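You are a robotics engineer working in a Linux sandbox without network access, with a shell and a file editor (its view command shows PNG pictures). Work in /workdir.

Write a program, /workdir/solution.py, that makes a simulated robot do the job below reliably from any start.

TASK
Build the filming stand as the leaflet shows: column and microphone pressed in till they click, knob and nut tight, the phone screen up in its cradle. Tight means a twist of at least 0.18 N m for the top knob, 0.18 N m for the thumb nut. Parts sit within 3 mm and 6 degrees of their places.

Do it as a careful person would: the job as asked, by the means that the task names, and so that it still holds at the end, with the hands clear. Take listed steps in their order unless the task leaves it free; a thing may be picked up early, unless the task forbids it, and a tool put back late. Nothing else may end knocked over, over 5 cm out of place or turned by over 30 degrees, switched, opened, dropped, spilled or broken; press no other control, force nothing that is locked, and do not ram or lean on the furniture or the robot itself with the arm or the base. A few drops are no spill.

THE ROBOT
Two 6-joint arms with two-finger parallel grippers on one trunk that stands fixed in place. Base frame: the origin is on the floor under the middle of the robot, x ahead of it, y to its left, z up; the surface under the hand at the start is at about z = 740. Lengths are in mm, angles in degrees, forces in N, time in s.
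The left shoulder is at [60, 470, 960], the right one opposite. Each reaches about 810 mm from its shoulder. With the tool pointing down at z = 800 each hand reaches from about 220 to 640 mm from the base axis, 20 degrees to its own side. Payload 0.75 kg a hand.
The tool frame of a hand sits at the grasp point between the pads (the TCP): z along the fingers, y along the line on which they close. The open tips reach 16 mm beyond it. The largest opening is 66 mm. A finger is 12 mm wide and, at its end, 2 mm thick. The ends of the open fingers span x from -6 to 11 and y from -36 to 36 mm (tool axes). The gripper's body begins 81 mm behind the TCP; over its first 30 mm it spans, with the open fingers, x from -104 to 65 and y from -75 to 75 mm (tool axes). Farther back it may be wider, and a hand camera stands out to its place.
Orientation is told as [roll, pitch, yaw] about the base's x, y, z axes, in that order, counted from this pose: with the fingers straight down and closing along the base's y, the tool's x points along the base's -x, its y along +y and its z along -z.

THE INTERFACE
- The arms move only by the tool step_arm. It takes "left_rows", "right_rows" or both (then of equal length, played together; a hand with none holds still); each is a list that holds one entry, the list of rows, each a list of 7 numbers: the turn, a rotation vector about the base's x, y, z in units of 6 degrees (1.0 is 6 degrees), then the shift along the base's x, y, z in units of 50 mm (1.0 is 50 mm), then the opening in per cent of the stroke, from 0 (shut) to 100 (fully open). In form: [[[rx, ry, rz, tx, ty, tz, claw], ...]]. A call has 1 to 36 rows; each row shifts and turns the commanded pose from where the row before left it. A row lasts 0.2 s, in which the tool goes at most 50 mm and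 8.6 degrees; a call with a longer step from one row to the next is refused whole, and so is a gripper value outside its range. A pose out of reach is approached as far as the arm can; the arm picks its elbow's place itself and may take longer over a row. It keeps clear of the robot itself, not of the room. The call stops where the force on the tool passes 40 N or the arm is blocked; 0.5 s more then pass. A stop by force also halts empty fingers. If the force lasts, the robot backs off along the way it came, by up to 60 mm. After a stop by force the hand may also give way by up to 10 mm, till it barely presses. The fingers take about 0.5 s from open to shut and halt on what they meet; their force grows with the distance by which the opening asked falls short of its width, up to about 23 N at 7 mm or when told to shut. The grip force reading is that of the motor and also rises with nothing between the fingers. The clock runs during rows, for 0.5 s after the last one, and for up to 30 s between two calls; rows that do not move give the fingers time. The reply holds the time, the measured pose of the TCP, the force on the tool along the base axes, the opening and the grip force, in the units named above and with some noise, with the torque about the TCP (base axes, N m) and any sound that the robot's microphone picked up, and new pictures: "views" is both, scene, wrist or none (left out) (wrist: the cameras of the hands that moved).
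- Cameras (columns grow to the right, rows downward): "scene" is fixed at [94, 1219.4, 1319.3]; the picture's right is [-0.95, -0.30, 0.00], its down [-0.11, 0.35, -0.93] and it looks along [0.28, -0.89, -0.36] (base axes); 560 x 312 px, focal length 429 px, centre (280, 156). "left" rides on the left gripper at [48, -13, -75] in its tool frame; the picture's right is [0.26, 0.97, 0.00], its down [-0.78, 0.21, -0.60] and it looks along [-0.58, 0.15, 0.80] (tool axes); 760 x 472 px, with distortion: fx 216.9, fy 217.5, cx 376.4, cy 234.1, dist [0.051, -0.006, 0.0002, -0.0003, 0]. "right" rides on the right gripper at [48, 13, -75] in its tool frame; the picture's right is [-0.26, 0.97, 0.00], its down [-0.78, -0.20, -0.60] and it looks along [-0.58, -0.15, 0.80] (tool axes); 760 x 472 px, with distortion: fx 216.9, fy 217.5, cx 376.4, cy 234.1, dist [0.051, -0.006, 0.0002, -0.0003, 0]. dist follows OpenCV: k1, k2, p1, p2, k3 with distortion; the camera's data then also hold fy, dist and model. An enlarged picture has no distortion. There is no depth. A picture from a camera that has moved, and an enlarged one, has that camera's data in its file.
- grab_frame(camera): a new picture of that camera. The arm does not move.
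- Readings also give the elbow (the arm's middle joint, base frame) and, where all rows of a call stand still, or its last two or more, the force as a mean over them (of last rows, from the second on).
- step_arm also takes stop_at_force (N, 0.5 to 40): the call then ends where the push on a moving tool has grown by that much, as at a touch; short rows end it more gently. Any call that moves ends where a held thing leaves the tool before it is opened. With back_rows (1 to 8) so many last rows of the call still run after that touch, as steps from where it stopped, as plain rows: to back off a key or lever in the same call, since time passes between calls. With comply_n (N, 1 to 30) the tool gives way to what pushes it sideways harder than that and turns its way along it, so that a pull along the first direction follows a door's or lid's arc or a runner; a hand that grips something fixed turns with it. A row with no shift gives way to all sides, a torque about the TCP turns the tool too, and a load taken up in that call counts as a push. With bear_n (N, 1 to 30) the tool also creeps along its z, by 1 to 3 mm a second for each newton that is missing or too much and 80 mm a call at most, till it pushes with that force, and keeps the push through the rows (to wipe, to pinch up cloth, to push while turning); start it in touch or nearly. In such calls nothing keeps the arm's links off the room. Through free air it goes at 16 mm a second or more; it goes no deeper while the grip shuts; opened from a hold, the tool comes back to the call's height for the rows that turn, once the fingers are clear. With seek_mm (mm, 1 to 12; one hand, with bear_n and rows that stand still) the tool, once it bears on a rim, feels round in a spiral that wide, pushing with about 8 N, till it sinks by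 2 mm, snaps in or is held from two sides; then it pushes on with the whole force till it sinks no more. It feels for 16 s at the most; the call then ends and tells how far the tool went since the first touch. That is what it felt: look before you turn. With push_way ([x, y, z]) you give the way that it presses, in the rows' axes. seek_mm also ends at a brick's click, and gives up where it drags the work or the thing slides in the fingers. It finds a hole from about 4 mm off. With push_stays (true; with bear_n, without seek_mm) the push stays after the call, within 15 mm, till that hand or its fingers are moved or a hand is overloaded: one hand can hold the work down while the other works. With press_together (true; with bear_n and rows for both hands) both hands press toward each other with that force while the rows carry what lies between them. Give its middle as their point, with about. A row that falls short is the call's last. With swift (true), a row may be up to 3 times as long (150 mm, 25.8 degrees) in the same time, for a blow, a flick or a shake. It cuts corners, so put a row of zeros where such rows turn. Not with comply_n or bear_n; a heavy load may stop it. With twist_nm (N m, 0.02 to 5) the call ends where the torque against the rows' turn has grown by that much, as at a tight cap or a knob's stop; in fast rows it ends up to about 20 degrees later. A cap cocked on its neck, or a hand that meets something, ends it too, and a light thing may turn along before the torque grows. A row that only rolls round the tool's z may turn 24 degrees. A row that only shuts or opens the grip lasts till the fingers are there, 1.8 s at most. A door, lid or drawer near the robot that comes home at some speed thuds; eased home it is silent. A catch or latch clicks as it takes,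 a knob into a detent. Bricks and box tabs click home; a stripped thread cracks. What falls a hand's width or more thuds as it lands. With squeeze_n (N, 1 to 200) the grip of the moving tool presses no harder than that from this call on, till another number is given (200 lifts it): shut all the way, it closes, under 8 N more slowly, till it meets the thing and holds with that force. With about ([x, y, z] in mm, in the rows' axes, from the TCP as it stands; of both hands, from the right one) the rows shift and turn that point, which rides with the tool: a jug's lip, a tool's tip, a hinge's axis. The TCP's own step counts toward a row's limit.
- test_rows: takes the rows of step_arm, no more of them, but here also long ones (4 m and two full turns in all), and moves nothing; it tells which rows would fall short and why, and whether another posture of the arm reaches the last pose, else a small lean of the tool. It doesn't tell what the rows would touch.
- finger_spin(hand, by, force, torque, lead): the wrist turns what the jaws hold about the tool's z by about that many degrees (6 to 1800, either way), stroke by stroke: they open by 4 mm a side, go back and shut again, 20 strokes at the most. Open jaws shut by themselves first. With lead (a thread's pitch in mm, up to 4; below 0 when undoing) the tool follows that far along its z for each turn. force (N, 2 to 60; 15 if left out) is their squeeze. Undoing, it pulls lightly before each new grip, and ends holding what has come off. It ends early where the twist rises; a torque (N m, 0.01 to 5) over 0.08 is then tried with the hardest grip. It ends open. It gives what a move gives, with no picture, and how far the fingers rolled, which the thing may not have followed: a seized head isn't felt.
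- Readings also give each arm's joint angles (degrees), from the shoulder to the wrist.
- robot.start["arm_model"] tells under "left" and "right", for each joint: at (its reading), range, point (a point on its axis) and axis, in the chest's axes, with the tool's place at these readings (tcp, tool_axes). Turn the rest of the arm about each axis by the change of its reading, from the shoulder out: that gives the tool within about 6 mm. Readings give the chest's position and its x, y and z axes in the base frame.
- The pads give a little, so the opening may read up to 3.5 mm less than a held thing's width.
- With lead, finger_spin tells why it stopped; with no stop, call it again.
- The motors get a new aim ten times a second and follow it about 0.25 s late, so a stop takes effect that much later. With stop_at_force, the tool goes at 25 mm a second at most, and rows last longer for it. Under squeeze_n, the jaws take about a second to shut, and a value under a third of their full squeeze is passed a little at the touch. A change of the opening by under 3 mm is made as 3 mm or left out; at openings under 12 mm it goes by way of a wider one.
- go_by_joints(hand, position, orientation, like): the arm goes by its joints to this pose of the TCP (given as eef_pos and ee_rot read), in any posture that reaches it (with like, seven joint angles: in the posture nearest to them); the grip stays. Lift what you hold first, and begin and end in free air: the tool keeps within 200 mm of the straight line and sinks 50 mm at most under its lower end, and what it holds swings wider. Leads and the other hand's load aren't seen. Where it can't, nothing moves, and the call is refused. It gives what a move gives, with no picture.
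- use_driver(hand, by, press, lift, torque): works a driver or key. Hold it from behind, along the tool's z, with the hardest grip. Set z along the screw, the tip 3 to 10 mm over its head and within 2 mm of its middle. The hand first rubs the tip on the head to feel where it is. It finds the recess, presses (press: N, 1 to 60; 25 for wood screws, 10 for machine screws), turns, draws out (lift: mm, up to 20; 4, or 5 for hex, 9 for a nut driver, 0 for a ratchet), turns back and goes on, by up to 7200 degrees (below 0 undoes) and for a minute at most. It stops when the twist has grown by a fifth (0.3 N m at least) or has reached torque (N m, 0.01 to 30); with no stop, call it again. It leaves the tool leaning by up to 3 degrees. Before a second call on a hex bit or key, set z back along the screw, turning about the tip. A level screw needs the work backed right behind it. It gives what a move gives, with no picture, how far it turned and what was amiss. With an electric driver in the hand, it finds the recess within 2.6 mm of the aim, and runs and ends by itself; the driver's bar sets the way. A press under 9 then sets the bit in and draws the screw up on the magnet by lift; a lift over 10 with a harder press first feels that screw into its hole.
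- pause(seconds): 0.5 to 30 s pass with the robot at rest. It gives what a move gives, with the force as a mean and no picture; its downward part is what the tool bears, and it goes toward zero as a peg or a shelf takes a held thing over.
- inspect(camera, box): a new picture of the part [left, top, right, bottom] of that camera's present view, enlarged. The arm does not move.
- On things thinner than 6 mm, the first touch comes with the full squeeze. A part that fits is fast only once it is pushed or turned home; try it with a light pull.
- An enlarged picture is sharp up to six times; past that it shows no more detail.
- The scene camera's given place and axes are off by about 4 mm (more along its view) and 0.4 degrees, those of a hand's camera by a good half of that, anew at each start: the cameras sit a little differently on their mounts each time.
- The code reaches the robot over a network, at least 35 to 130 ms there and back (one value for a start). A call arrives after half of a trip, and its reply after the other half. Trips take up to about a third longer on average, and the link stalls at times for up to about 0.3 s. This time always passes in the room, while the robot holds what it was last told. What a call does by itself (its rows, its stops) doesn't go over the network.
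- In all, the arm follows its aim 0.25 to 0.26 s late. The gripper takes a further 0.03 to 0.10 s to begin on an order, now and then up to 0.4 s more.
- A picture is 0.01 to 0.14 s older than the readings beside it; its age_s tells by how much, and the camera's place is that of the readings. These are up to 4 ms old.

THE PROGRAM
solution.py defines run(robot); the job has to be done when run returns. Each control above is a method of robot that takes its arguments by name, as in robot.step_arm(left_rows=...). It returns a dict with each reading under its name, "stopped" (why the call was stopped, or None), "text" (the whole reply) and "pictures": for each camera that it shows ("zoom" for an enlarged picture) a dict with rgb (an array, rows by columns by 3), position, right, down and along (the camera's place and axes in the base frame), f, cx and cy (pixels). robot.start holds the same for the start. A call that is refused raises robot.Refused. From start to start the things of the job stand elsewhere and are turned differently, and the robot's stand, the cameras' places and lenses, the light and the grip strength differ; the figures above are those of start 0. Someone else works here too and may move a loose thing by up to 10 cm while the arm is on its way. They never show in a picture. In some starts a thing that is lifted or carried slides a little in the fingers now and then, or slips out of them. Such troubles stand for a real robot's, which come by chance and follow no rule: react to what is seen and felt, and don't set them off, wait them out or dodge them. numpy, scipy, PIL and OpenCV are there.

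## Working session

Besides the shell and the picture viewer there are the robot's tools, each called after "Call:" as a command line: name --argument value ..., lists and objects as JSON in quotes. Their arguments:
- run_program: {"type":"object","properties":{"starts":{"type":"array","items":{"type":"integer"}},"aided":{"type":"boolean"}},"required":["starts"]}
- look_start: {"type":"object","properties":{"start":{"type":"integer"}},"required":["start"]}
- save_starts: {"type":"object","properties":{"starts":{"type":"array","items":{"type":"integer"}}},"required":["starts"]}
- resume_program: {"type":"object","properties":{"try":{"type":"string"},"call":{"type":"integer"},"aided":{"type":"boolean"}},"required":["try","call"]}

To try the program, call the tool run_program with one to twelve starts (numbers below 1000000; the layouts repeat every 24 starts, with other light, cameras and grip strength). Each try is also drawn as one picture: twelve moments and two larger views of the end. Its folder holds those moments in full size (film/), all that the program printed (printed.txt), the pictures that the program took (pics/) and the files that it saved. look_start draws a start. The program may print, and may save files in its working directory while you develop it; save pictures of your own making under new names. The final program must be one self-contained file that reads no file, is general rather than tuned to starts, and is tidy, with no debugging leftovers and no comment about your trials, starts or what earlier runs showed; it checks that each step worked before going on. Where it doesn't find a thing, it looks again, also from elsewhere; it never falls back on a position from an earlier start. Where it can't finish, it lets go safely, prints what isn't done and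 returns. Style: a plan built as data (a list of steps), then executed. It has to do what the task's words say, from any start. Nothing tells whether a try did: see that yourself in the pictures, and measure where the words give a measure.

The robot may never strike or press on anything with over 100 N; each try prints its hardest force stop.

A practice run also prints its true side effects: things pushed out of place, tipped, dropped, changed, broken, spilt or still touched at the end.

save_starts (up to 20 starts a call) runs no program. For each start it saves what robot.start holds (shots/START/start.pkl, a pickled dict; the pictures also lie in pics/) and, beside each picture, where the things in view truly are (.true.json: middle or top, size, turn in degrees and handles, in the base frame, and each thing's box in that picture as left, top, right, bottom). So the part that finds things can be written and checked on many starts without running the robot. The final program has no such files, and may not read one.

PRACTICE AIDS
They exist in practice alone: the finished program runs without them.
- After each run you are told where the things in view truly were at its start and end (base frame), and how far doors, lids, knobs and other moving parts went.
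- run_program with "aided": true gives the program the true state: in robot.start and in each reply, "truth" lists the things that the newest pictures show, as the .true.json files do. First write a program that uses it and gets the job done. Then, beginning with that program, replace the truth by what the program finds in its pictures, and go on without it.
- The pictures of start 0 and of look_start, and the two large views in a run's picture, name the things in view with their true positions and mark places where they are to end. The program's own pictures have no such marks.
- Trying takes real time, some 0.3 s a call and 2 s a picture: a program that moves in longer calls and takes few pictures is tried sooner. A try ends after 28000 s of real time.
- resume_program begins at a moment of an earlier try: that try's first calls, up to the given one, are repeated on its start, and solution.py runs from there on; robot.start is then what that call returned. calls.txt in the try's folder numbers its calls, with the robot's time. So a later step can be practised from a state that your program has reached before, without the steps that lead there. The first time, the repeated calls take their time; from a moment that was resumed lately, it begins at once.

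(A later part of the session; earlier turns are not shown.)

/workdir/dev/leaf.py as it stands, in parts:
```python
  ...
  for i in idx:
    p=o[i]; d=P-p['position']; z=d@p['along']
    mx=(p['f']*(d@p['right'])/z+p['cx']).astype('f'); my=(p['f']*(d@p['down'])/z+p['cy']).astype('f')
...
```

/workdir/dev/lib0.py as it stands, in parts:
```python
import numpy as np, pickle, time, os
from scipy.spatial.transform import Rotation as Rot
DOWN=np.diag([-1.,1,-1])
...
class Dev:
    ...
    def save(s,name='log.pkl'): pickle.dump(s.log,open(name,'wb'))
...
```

Call:
run_program --starts '[0]' --aided true

```text
start 0: the program ran to its end; ended at 106 s after 92 calls; force stops 0; side effects: none; picture: runs/008_start0/film.png
truly, at the start (base frame, mm): short spacer middle [423.0, 122.0, 773.0], turned -163.0 degrees; long spacer middle [383.0, 22.0, 783.0], turned -8.0 degrees; lamp yoke middle [625.0, 328.0, 754.0], turned 90.0 degrees; spot lamp middle [634.0, -249.0, 769.0], turned -109.0 degrees; spot lamp middle [630.0, -358.0, 769.0], turned -91.0 degrees; camera boom middle [503.0, 255.0, 774.0], turned 0.0 degrees; thick washer middle [544.0, -369.0, 750.0], turned 93.0 degrees; counterweight middle [503.0, -154.0, 752.0], turned 10.0 degrees; counterweight middle [551.0, -256.0, 752.0], turned -65.0 degrees; phone cradle middle [381.0, 343.0, 753.0], turned 91.0 degrees; phone middle [425.0, -195.0, 762.0], turned -90.0 degrees; square column middle [567.0, -157.0, 759.0], turned -122.0 degrees; top knob middle [488.0, -359.0, 758.0], turned -180.0 degrees; thumb nut middle [395.0, -282.0, 754.0], turned 101.0 degrees; microphone middle [498.0, -300.0, 756.0], turned -12.0 degrees; stand base middle [500.0, 5.0, 767.0], turned -90.0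 degrees
truly, at the end (base frame, mm): short spacer middle [423.0, 122.0, 773.0], turned -163.0 degrees; long spacer middle [383.0, 22.0, 783.0], turned -8.0 degrees; lamp yoke middle [625.0, 328.0, 754.0], turned 90.0 degrees; spot lamp middle [634.0, -249.0, 769.0], turned -109.0 degrees; spot lamp middle [630.0, -358.0, 769.0], turned -91.0 degrees; camera boom middle [503.0, 255.0, 774.0], turned 0.0 degrees; thick washer middle [544.0, -369.0, 750.0], turned 93.0 degrees; counterweight middle [503.0, -154.0, 752.0], turned 10.0 degrees; counterweight middle [551.0, -256.0, 752.0], turned -65.0 degrees; phone cradle middle [381.0, 343.0, 753.0], turned 91.0 degrees; phone middle [425.0, -195.0, 762.0], turned -90.0 degrees; square column middle [567.0, -157.0, 759.0], turned -122.0 degrees; top knob middle [488.0, -359.0, 758.0], turned -180.0 degrees; thumb nut middle [395.0, -282.0, 754.0], turned 101.0 degrees; microphone middle [498.0, -300.0, 756.0], turned -12.0 degrees; stand base middle [500.0, 5.0, 767.0], turned -90.0 degrees
thumb nut 0 [-2.8 -0.4  7. ] [ 0.3 -0.1 -0.1] 4
thumb nut 1 [ 0.9 -0.8  5.3] [0.4 0.1 0.9] 8
microphone 0 [-2.9 -0.4 -1. ] [ 0.4  0.4 -0.2] 11
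microphone 1 [-1.8  1.4 -2.5] [0.6 1.3 0.5] 14
top knob 0 [-4.  -0.8 -1.2] [ 0.5  0.3 -0.3] 18
top knob 1 [ 0.5  0.7 -0.6] [0.6 1.  0.4] 21
thick washer 0 [-3.5 -0.4 -3.9] [ 0.7  0.1 -0.1] 24
thick washer 1 [ 0.2  0.6 -2.7] [1.  0.8 0.5] 28
spot lamp 0 [-13.   -5.8  -7.2] [ 1.2 -2.4  2.2] 31
spot lamp 1 [-11.4  -4.   -8.9] [ 1.4 -1.5  2.9] 34
counterweight 0 [-11.6  -5.7  -6.2] [ 1.9 -2.   2.5] 37
counterweight 1 [-10.9  -3.7  -8.5] [ 2.  -0.6  2.7] 41
phone 0 [-13.6  -7.3  -3.5] [ 2.1 -2.   2. ] 44
phone 1 [-8.7 -3.4 -2.9] [ 2.2 -1.4  2.6] 48
square column 0 [-15.4  -9.3  -6.1] [ 2.9 -3.2  3. ] 51
square column 1 [-18.3  -8.2 -11. ] [ 2.5 -1.6  3.6] 55
holder 0 [-20.2  -9.8  -8.5] [ 1.5 -3.3  3.7] 58
holder 1 [-16.8  -7.8  -4.3] [ 2.9 -2.9  3.7] 61
socket 0 [-19.4  -7.8  -8.8] [ 2.  -2.9  4.1] 64
socket 1 [-18.   -7.4 -14.9] [ 2.9 -1.2  3.5] 67
short spacer 0 [-1.8  3.4  0.4] [-0.1  1.4  0.4] 72
short spacer 1 [-0.   0.4 -0.2] [-0.1  0.2 -0.5] 75
stand base 0 [-2.1  1.6 -1.4] [-0.1  1.3 -0.2] 79
stand base 1 [-2.8  2.  -9.2] [ 0.7  0.6 -1. ] 82
camera boom 0 [-4.5  2.  -1.1] [-1.   1.1  0.4] 85
camera boom 1 [-1.7  0.9 -0.7] [ 0.1  0.2 -0.6] 89
lamp yoke 0 [-15.6  -2.8  -1.6] [-1.7 -1.4  1.8] 93
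lamp yoke 1 [-16.9  -2.6  -6.4] [ 0.  -1.9  0.6] 96
phone cradle 0 [-19.   -1.9   1.3] [-2.1 -1.9  1.7] 99
phone cradle 1 [-15.2  -5.1   4.6] [-1.2 -3.1  0.9] 103
```

```bash
cd /workdir; cat > dev/sheet.py <<'EOF'
import pickle,sys
from PIL import Image,ImageDraw
import numpy as np
def sheet(ps,out,cols=2,scale=1.0,gamma=0.7):
    w,h=int(760*scale),int(473*scale)
    W=Image.new('RGB',(w*cols,h*((len(ps)+cols-1)//cols)))
    for i,p in enumerate(ps):
        a=p['rgb'][::-1,::-1] if p.get('cam')!='scene' else p['rgb']
        im=Image.fromarray((255*(a/255.)**gamma).astype(np.uint8)).resize((w,h),Image.LANCZOS); ImageDraw.Draw(im).text((4,4),str(p.get('tag','')),fill=(255,255,0))
        W.paste(im,((i%cols)*w,(i//cols)*h))
    W.save(out)
if __name__=='__main__':
    L=pickle.load(open(sys.argv[1],'rb')); idx=eval(sys.argv[2])
    sheet([L[i] for i in idx],'dev/sheet.png',int(sys.argv[3]) if len(sys.argv)>3 else 2,float(sys.argv[4]) if len(sys.argv)>4 else 1)
EOF
python3 dev/sheet.py runs/008_start0/log.pkl "[1,3,5,7,9,11,15,19,23]" 3 0.75
```

```text
(no output)
```

View /workdir/dev/sheet.png

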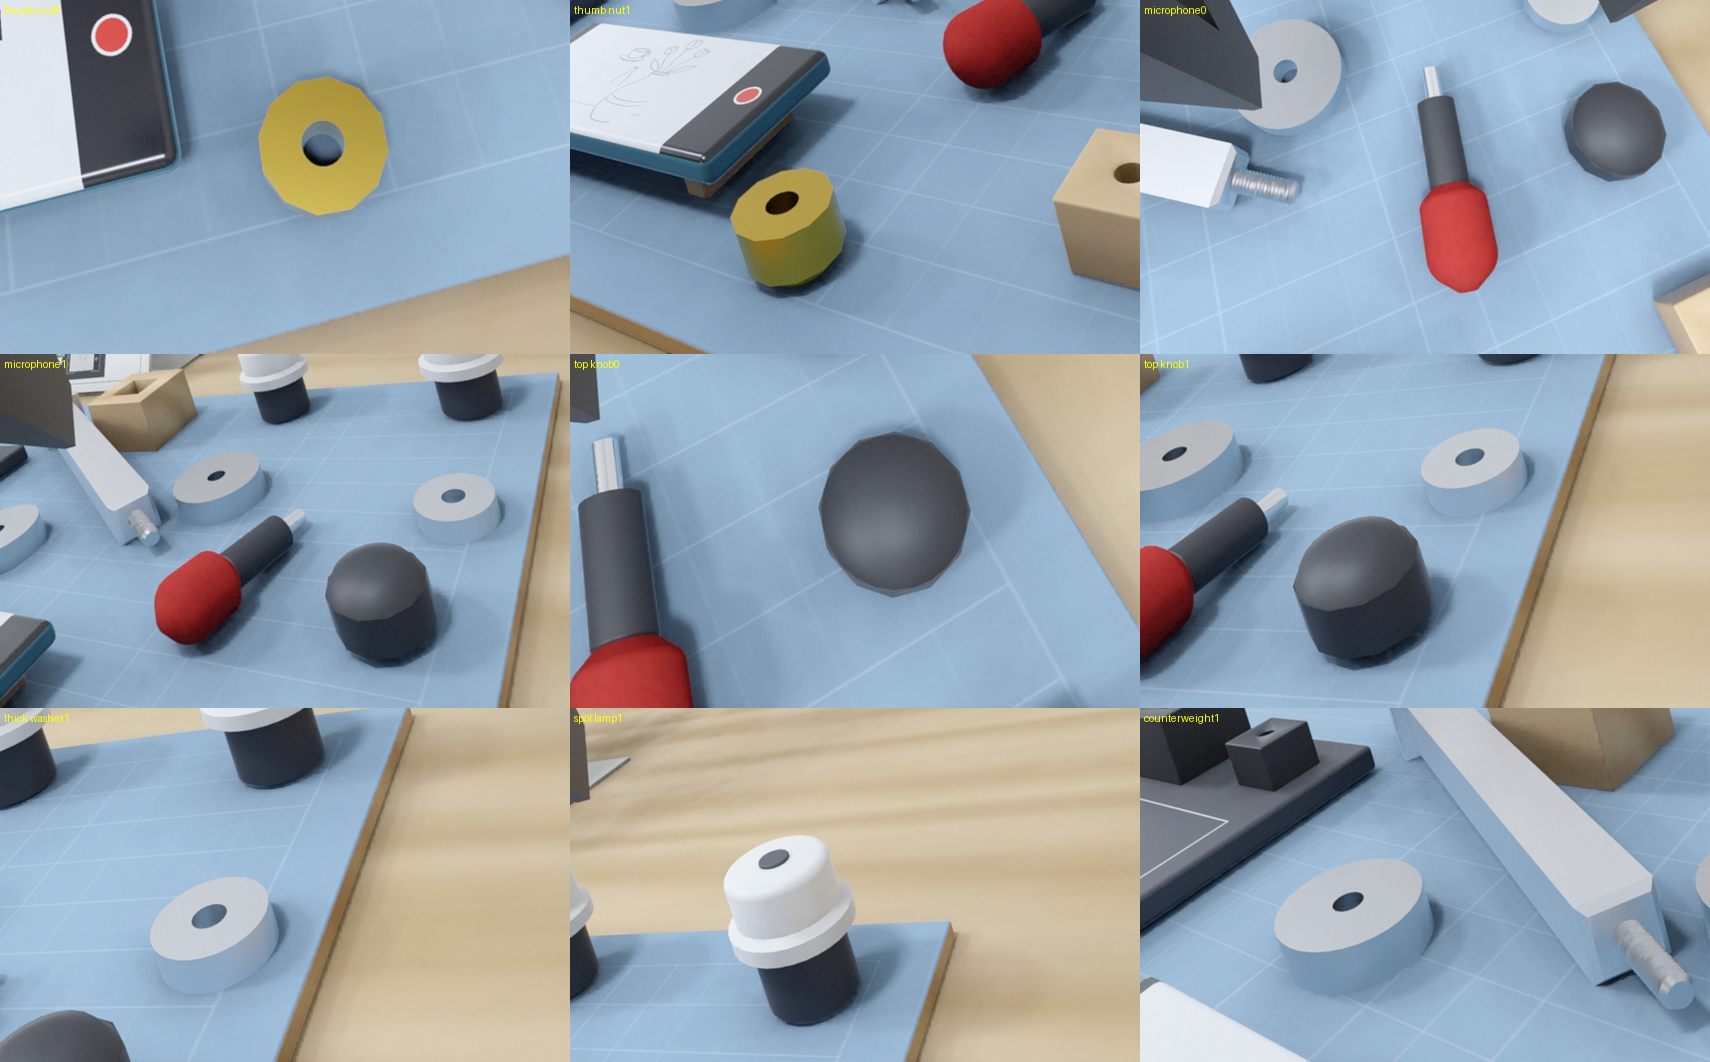

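```bash
cd /workdir; python3 dev/sheet.py runs/008_start0/log.pkl "[25,29,33,37,39,41,45,49,51,53,57,59]" 3 0.75
```

```text
(no output)
```

View /workdir/dev/sheet.png

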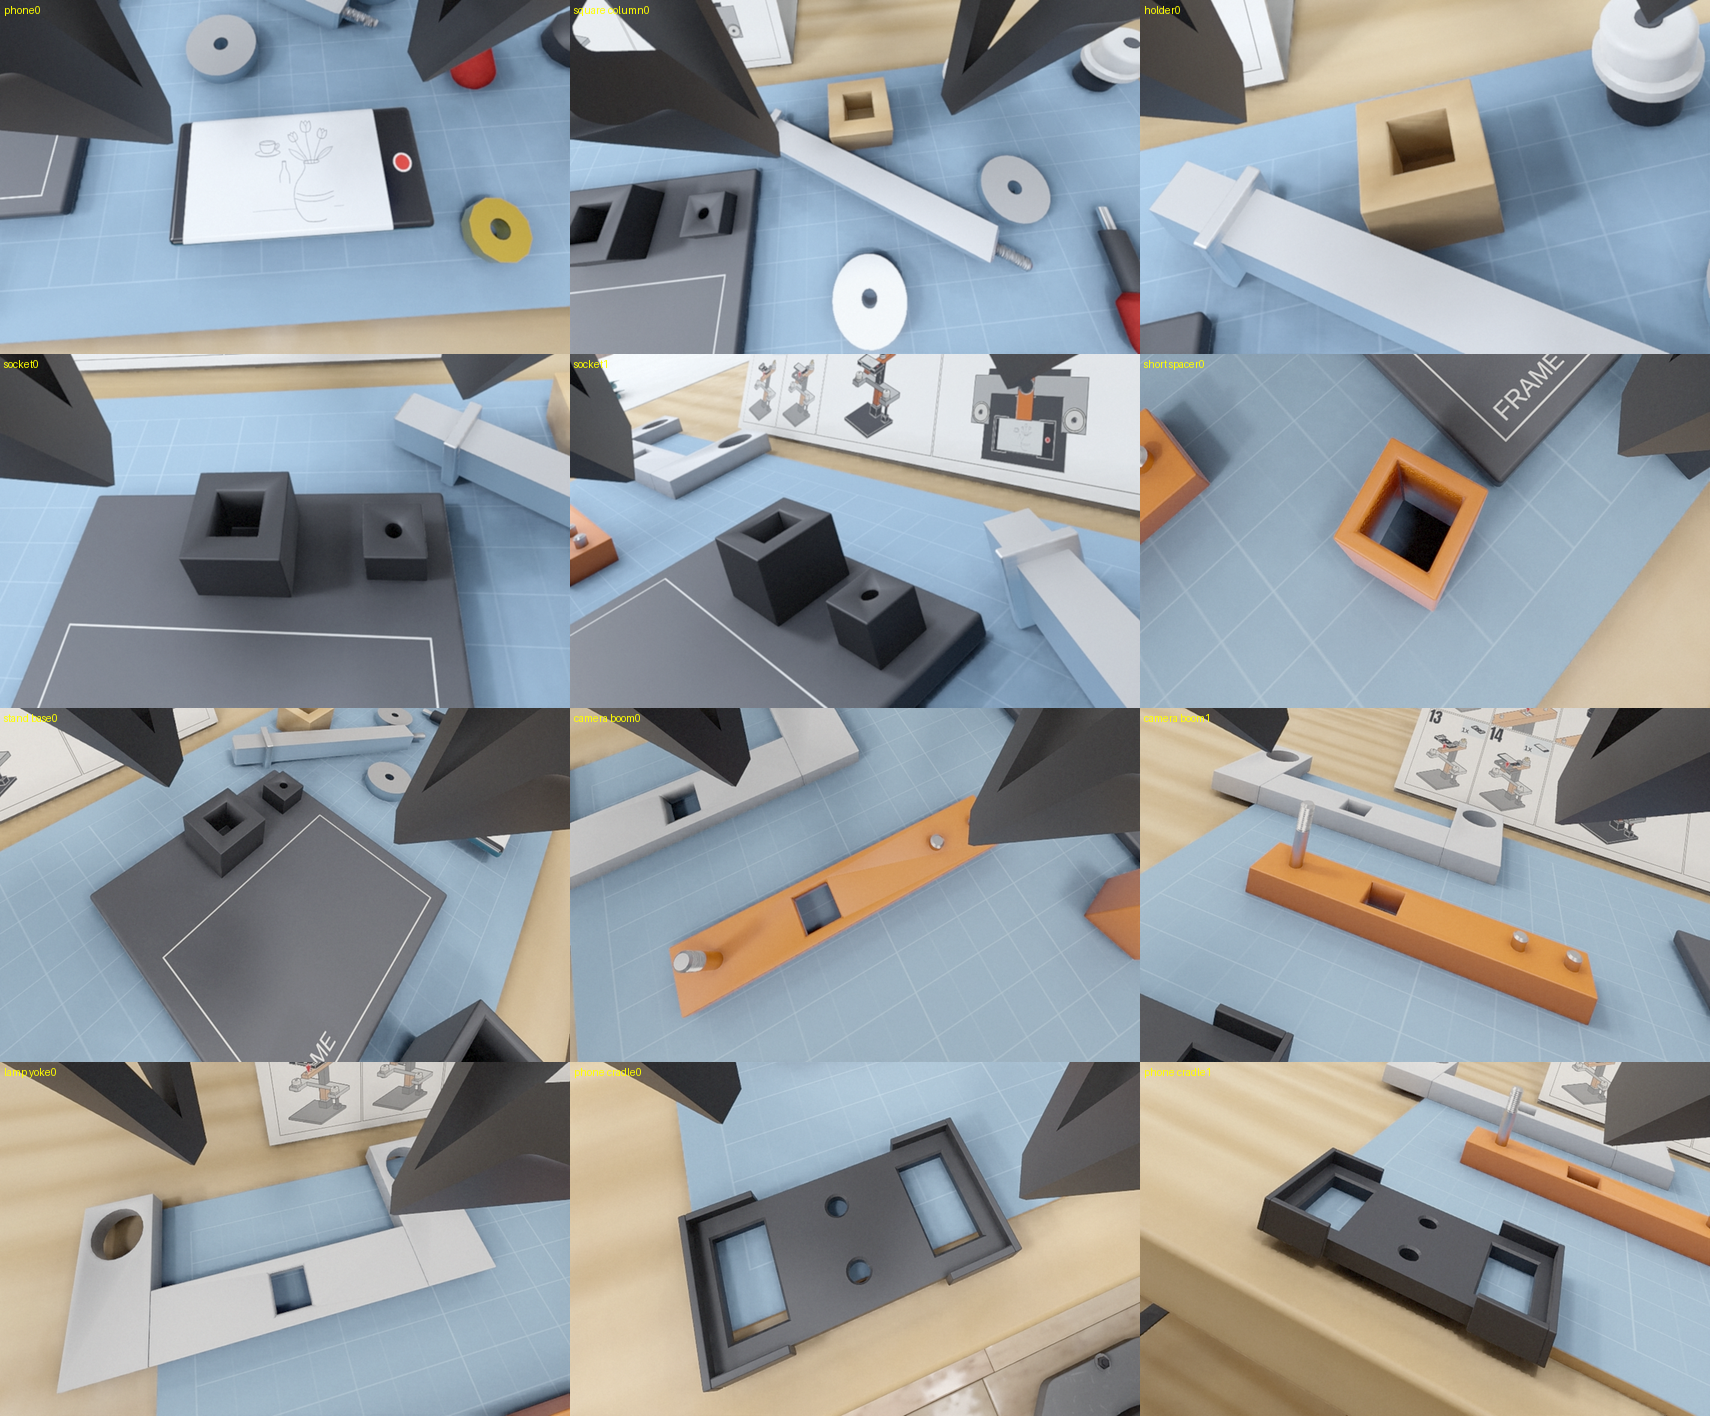

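```bash
mkdir -p /workdir/src; cd /workdir; cat > src/a_geom.py <<'EOF'
import cv2
import numpy as np
from scipy.spatial.transform import Rotation

# ---------------------------------------------------------------------------
# Poses: 4x4 matrices, millimetres and degrees
# ---------------------------------------------------------------------------
X, Y, Z = np.eye(3)
DOWN = np.diag([-1.0, 1.0, -1.0])


def unit(v):
    return np.asarray(v, float) / (np.linalg.norm(v, axis=-1, keepdims=True) + 1e-12)


def norm(v):
    return float(np.linalg.norm(v))


def turn(vector):
    """Rotation matrix of a rotation vector in degrees."""
    return cv2.Rodrigues(np.radians(np.asarray(vector, float)))[0]


def turn_of(R):
    return np.degrees(Rotation.from_matrix(R[:3, :3]).as_rotvec())


def pose(p=(0, 0, 0), R=None, yaw=0.0):
    T = np.eye(4)
    T[:3, :3] = turn(Z * yaw) if R is None else R
    T[:3, 3] = p
    return T


def inv(T):
    return pose(-T[:3, :3].T @ T[:3, 3], T[:3, :3].T)


def apply(T, points):
    return np.asarray(points, float) @ T[:3, :3].T + T[:3, 3]


def shifted(T, by):
    return pose(T[:3, 3] + by, T[:3, :3])


def nudged(T, step):
    """T shifted by step[:3] and turned about its own origin by step[3:] (base axes)."""
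    return pose(T[:3, 3] + step[:3], turn(step[3:]) @ T[:3, :3])


def gap(A, B):
    """The step that nudges A into B."""
    return np.concatenate([B[:3, 3] - A[:3, 3], turn_of(B[:3, :3] @ A[:3, :3].T)])


def yaw_of(T):
    return float(np.degrees(np.arctan2(T[1, 0] - T[0, 1], T[0, 0] + T[1, 1])))


def tilt_of(T):
    return float(np.degrees(np.arccos(np.clip(T[2, 2], -1, 1))))


def wrap(angle, period=360.0):
    return (angle + period / 2) % period - period / 2


# ---------------------------------------------------------------------------
# Shapes: convex solids (for hiding and collision) and the edges a camera sees
# ---------------------------------------------------------------------------
STEP, LINE = 0, 1


def rect(x0, x1, y0, y1, z):
    return [(x0, y0, z), (x1, y0, z), (x1, y1, z), (x0, y1, z)]


def square(width, z, x=0.0, y=0.0):
    return rect(x - width / 2, x + width / 2, y - width / 2, y + width / 2, z)


def circle(radius, z, x=0.0, y=0.0, n=24):
    a = np.arange(n) * 2 * np.pi / n
    return np.stack([x + radius * np.cos(a), y + radius * np.sin(a), np.full(n, float(z))], 1)


class Shape:
    def __init__(self, spacing=1.5):
        self.spacing = spacing
        self.corners, self.limbs = [], []
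        self.points, self.tangents, self.kinds = np.zeros((0, 3)), np.zeros((0, 3)), np.zeros(0, int)
        self._planes = None

    def count(self, length):
        return max(2, int(length / self.spacing))

    def _edges(self, points, tangents, kind):
        self.points = np.vstack([self.points, points])
        self.tangents = np.vstack([self.tangents, np.broadcast_to(tangents, points.shape)])
        self.kinds = np.append(self.kinds, np.full(len(points), kind))

    def line(self, a, b, kind=STEP):
        a, b = np.array(a, float), np.array(b, float)
        length = norm(b - a)
        margin = min(0.25, 1.2 / length)
        self._edges(a + np.linspace(margin, 1 - margin, self.count(length))[:, None] * (b - a), unit(b - a), kind)
        return self

    def loop(self, corners, kind=STEP):
        for a, b in zip(corners, list(corners[1:]) + [corners[0]]):
            self.line(a, b, kind)
        return self

    def ring(self, radius, z, x=0.0, y=0.0):
        rim = circle(1, 0, n=max(20, self.count(6.3 * radius)))
        self._edges(rim * radius + (x, y, z), np.cross(Z, rim), STEP)
        return self

    def solid(self, corners):
        self.corners.append(np.array(corners, float))
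        return self

    def prism(self, bottom, top, foot=True):
        self.solid(list(bottom) + list(top)).loop(top)
        for a, b in zip(bottom, top):
            self.line(a, b)
        return self.loop(bottom) if foot else self

    def box(self, x0, x1, y0, y1, z0, z1, foot=True):
        return self.prism(rect(x0, x1, y0, y1, z0), rect(x0, x1, y0, y1, z1), foot)

    def post(self, width, z0, z1, x=0.0, y=0.0, foot=True):
        return self.prism(square(width, z0, x, y), square(width, z1, x, y), foot)

    def lathe(self, profile, rings=(), x=0.0, y=0.0):
        """A convex turned body; profile holds (radius, z), rings the entries that are sharp edges."""
        self.solid(np.vstack([circle(r, z, x, y, 12) for r, z in profile]))
        self.limbs += [(x, y, *a, *b) for a, b in zip(profile, profile[1:]) if abs(b[1] - a[1]) > 0.3]
        for i in rings:
            self.ring(*profile[i], x, y)
        return self

    def rod(self, radius, z0, z1, x=0.0, y=0.0, rings=(0, 1)):
        return self.lathe([(radius, z0), (radius, z1)], rings, x, y)

    @property
    def planes(self):
        """For each solid: its faces (n, d with n.x + d < 0 inside), its middle and its radius."""
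        if self._planes is None:
            self._planes = []
            for corners in self.corners:
                faces = np.unique(np.round(ConvexHull(corners).equations, 4), axis=0)
                middle = (corners.min(0) + corners.max(0)) / 2
                self._planes.append((faces, middle, np.linalg.norm(corners - middle, axis=1).max()))
        return self._planes

    def outline(self, eye):
        """Edge points, tangents and kinds for an eye at this place in the shape's own frame."""
        points, tangents, kinds = [self.points], [self.tangents], [self.kinds]
        for x, y, r0, z0, r1, z1 in self.limbs:
            slope = (r1 - r0) / (z1 - z0)
            cosine = (r0 + slope * (eye[2] - z0)) / (np.hypot(eye[0] - x, eye[1] - y) + 1e-9)
            if abs(cosine) >= 1:
                continue
            share = np.linspace(0.12, 0.88, self.count(1.5 * np.hypot(r1 - r0, z1 - z0)))[:, None]
            for side in (-1, 1):
                a = np.arctan2(eye[1] - y, eye[0] - x) + side * np.arccos(cosine)
                p0, p1 = (np.array([x + r * np.cos(a), y + r * np.sin(a), z]) for r, z in ((r0, z0), (r1, z1)))
                points.append(p0 + share * (p1 - p0))
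                tangents.append(np.tile(unit(p1 - p0), (len(share), 1)))
                kinds.append(np.full(len(share), STEP))
        return np.vstack(points), np.vstack(tangents), np.concatenate(kinds)

    def hides(self, points, eye, grow):
        """Which of the points (own frame) lie behind or in a solid that is grown by so much."""
        hidden = np.zeros(len(points), bool)
        ray = eye - points
        square_length = (ray ** 2).sum(1)
        for faces, middle, radius in self.planes:
            along = np.clip(((middle - points) * ray).sum(1) / square_length, 0, 1)
            miss = ((points + along[:, None] * ray - middle) ** 2).sum(1)
            near = np.flatnonzero((miss < (radius + max(grow, 0)) ** 2) & ~hidden)
            if len(near):
                height = points[near] @ faces[:, :3].T + faces[:, 3] - grow
                rate = ray[near] @ faces[:, :3].T + 1e-9
                cross = -height / rate
                enter = np.where(rate < 0, cross, 0).max(1)
                leave = np.where(rate > 0, cross, 1).min(1)
                hidden[near] = np.maximum(enter, 0) < np.minimum(leave, 1)
        return hidden

    def distance(self, points):
        """About how far each point (own frame) lies outside the solids."""
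        result = np.full(len(points), np.inf)
        for faces, _, _ in self.planes:
            result = np.minimum(result, (points @ faces[:, :3].T + faces[:, 3]).max(1))
        return result
EOF
sed -i 's/^from scipy.spatial.transform import Rotation/from scipy.spatial import ConvexHull\nfrom scipy.spatial.transform import Rotation/' src/a_geom.py
cat > dev/ortho.py <<'EOF'
import sys; sys.path.insert(0,'src')
from a_geom import *
import pickle
from PIL import Image
L=pickle.load(open('runs/008_start0/log.pkl','rb'))
from sheet import sheet
sheet([L[i] for i in (44,46,36,38)],'dev/sheet.png',2,1,1)
EOF
PYTHONPATH=dev python3 dev/ortho.py
```

```text
Traceback (most recent call last):
  File "/workdir/dev/ortho.py", line 2, in <module>
    from a_geom import *
  File "/workdir/src/a_geom.py", line 1, in <module>
    import cv2
ModuleNotFoundError: No module named 'cv2'
```

View /workdir/dev/sheet.png

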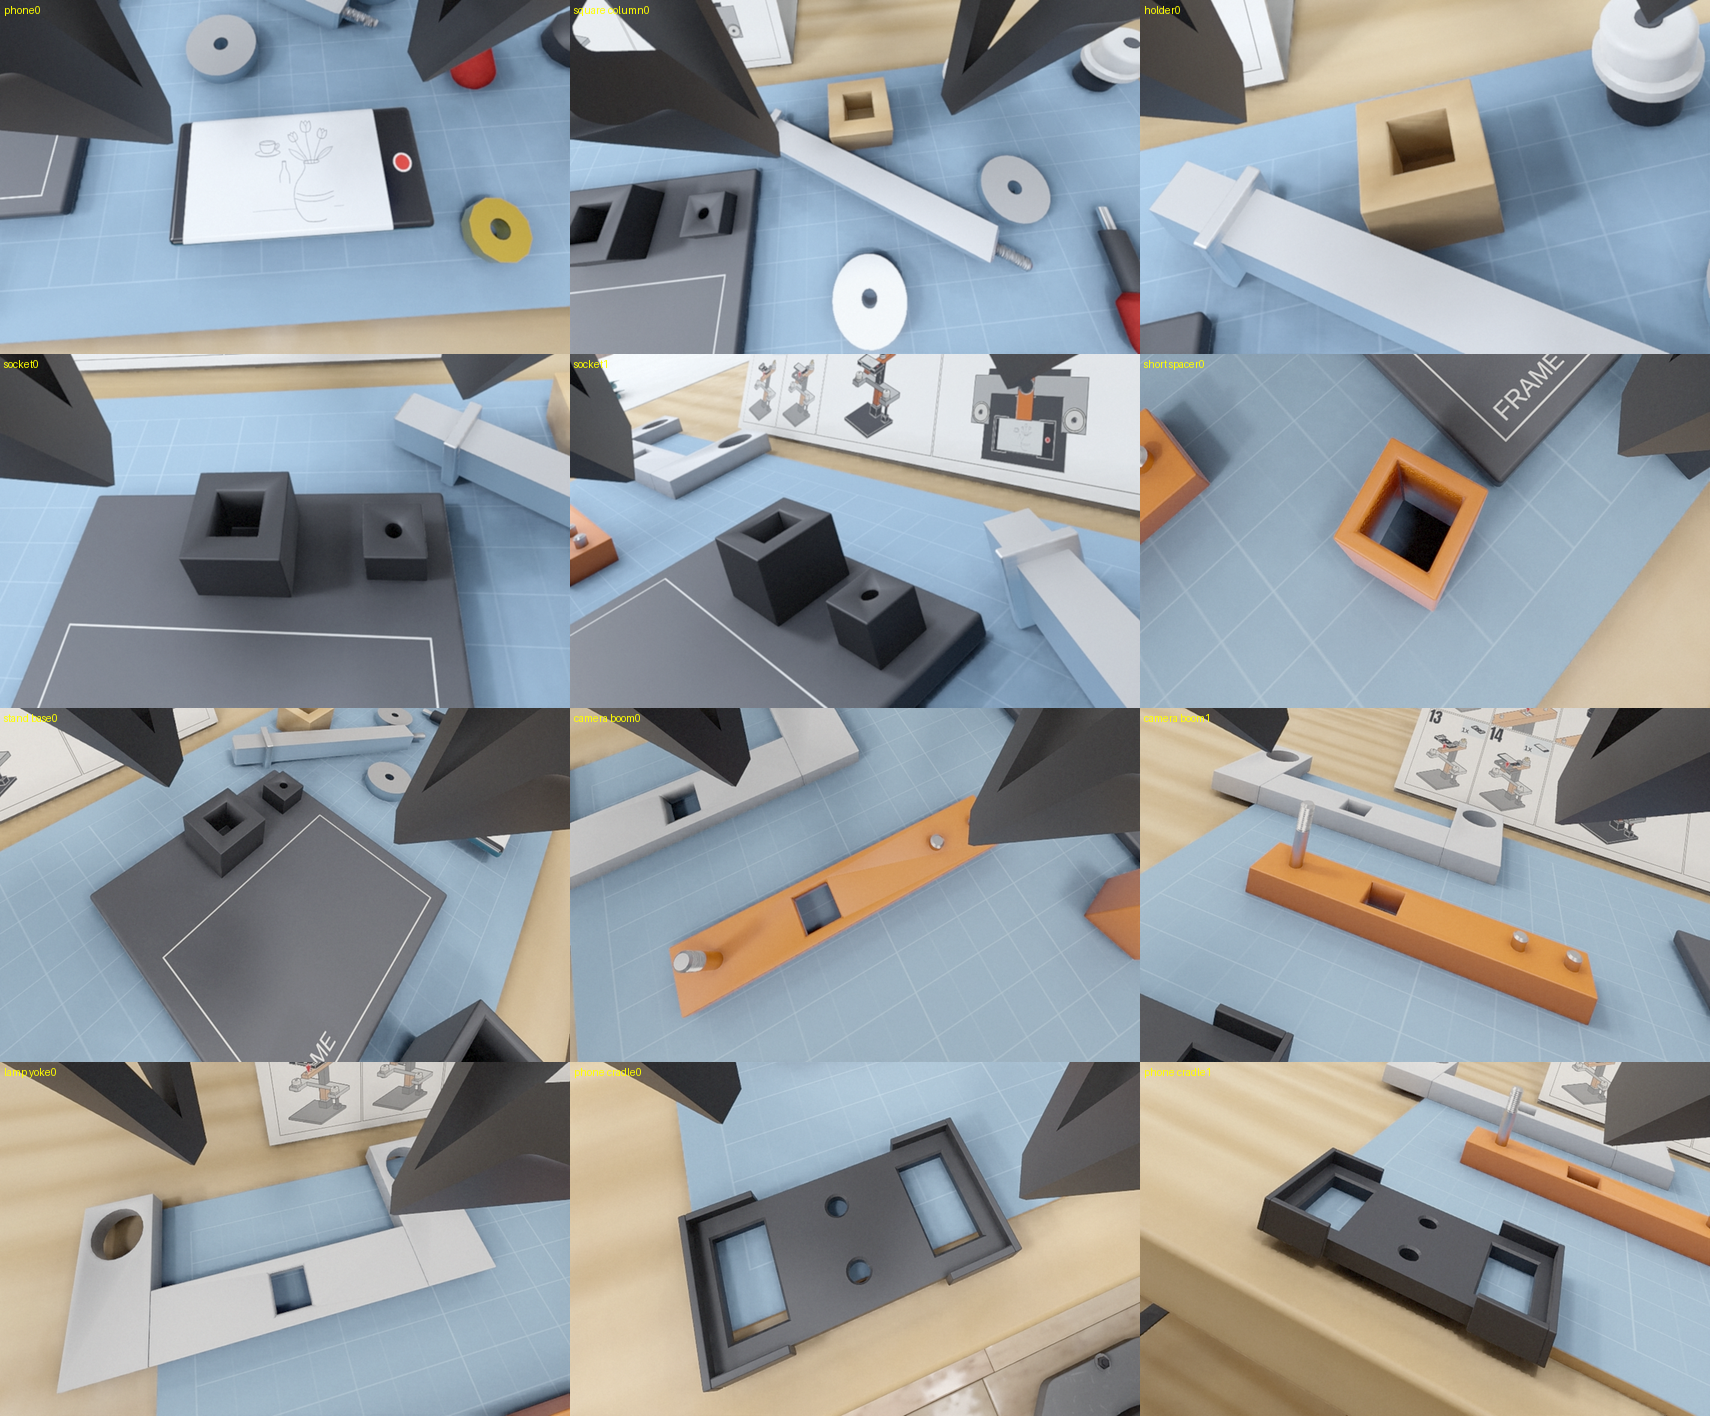

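```bash
cd /workdir; echo $PYTHONPATH; cat > dev/ortho.py <<'EOF'
import sys; sys.path.insert(0,'src')
from a_geom import *
import pickle
from PIL import Image
from scipy.optimize import least_squares
L=pickle.load(open('runs/008_start0/log.pkl','rb'))
z=L[45]; full=L[44]
# corners of the plate top, clicked in the sheet (rotated, 0.75 scale; cell origin (0,708))
pts=np.array([[91,897],[277,772],[446,895]],float)-[0,708]
uv=np.array([759,472])-pts/0.75
P=np.array([[585,90,756],[585,-80,756],[415,-80,756.]])
R0=np.array([z['right'],z['down'],z['along']]); c0=z['position']
def res(x):
    q=(P-c0-x[:3])@(R0@turn(x[3:]).T).T
    return np.concatenate([(q[:,:2]/q[:,2:]*z['f']+[z['cx'],z['cy']]-uv).ravel(),x[:3]/5,x[3:]/3])
x=least_squares(res,np.zeros(6)).x; print(x,res(x))
R=R0@turn(x[3:]).T; c=c0+x[:3]
def ortho(p,x0,x1,y0,y1,h,S):
    xs,ys=np.meshgrid(np.arange(x1,x0,-1/S),np.arange(y1,y0,-1/S),indexing='ij')
    q=(np.stack([xs,ys,0*xs+h],-1)-c)@R.T; a=q[...,:2]/np.maximum(q[...,2:],1)
    if 'dist' in p: r2=(a**2).sum(-1,keepdims=True); a=a*(1+p['dist'][0]*r2+p['dist'][1]*r2**2)
    im=cv2.remap(p['rgb'],(a[...,0]*p['f']+p['cx']).astype('f'),(a[...,1]*p.get('fy',p['f'])+p['cy']).astype('f'),cv2.INTER_CUBIC)
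    for v in range(int(np.ceil(x0/50)*50),x1,50): cv2.putText(im,'-%d'%v,(0,int((x1-v)*S)+4),0,.4,(255,255,0))
    for v in range(int(np.ceil(y0/50)*50),y1,50): cv2.putText(im,'|%d'%v,(int((y1-v)*S)-2,10),0,.4,(255,255,0))
    return im
a=ortho(full,300,720,-450,450,746,1.5); b=ortho(z,390,610,-120,130,756,3)
W=Image.new('RGB',(1350,630+660)); W.paste(Image.fromarray(a),(0,0)); W.paste(Image.fromarray(b),(0,630)); W.save('dev/sheet.png')
EOF
python3 dev/ortho.py
```

```text
[-2.18430143  3.24166161  0.39322237 -1.5448888   1.60153694  3.74362475] [-1.0462941   0.30432458  2.90178206  0.67875033 -1.00467124 -0.91215489
 -0.43686029  0.64833232  0.07864447 -0.51496293  0.53384565  1.24787492]
```

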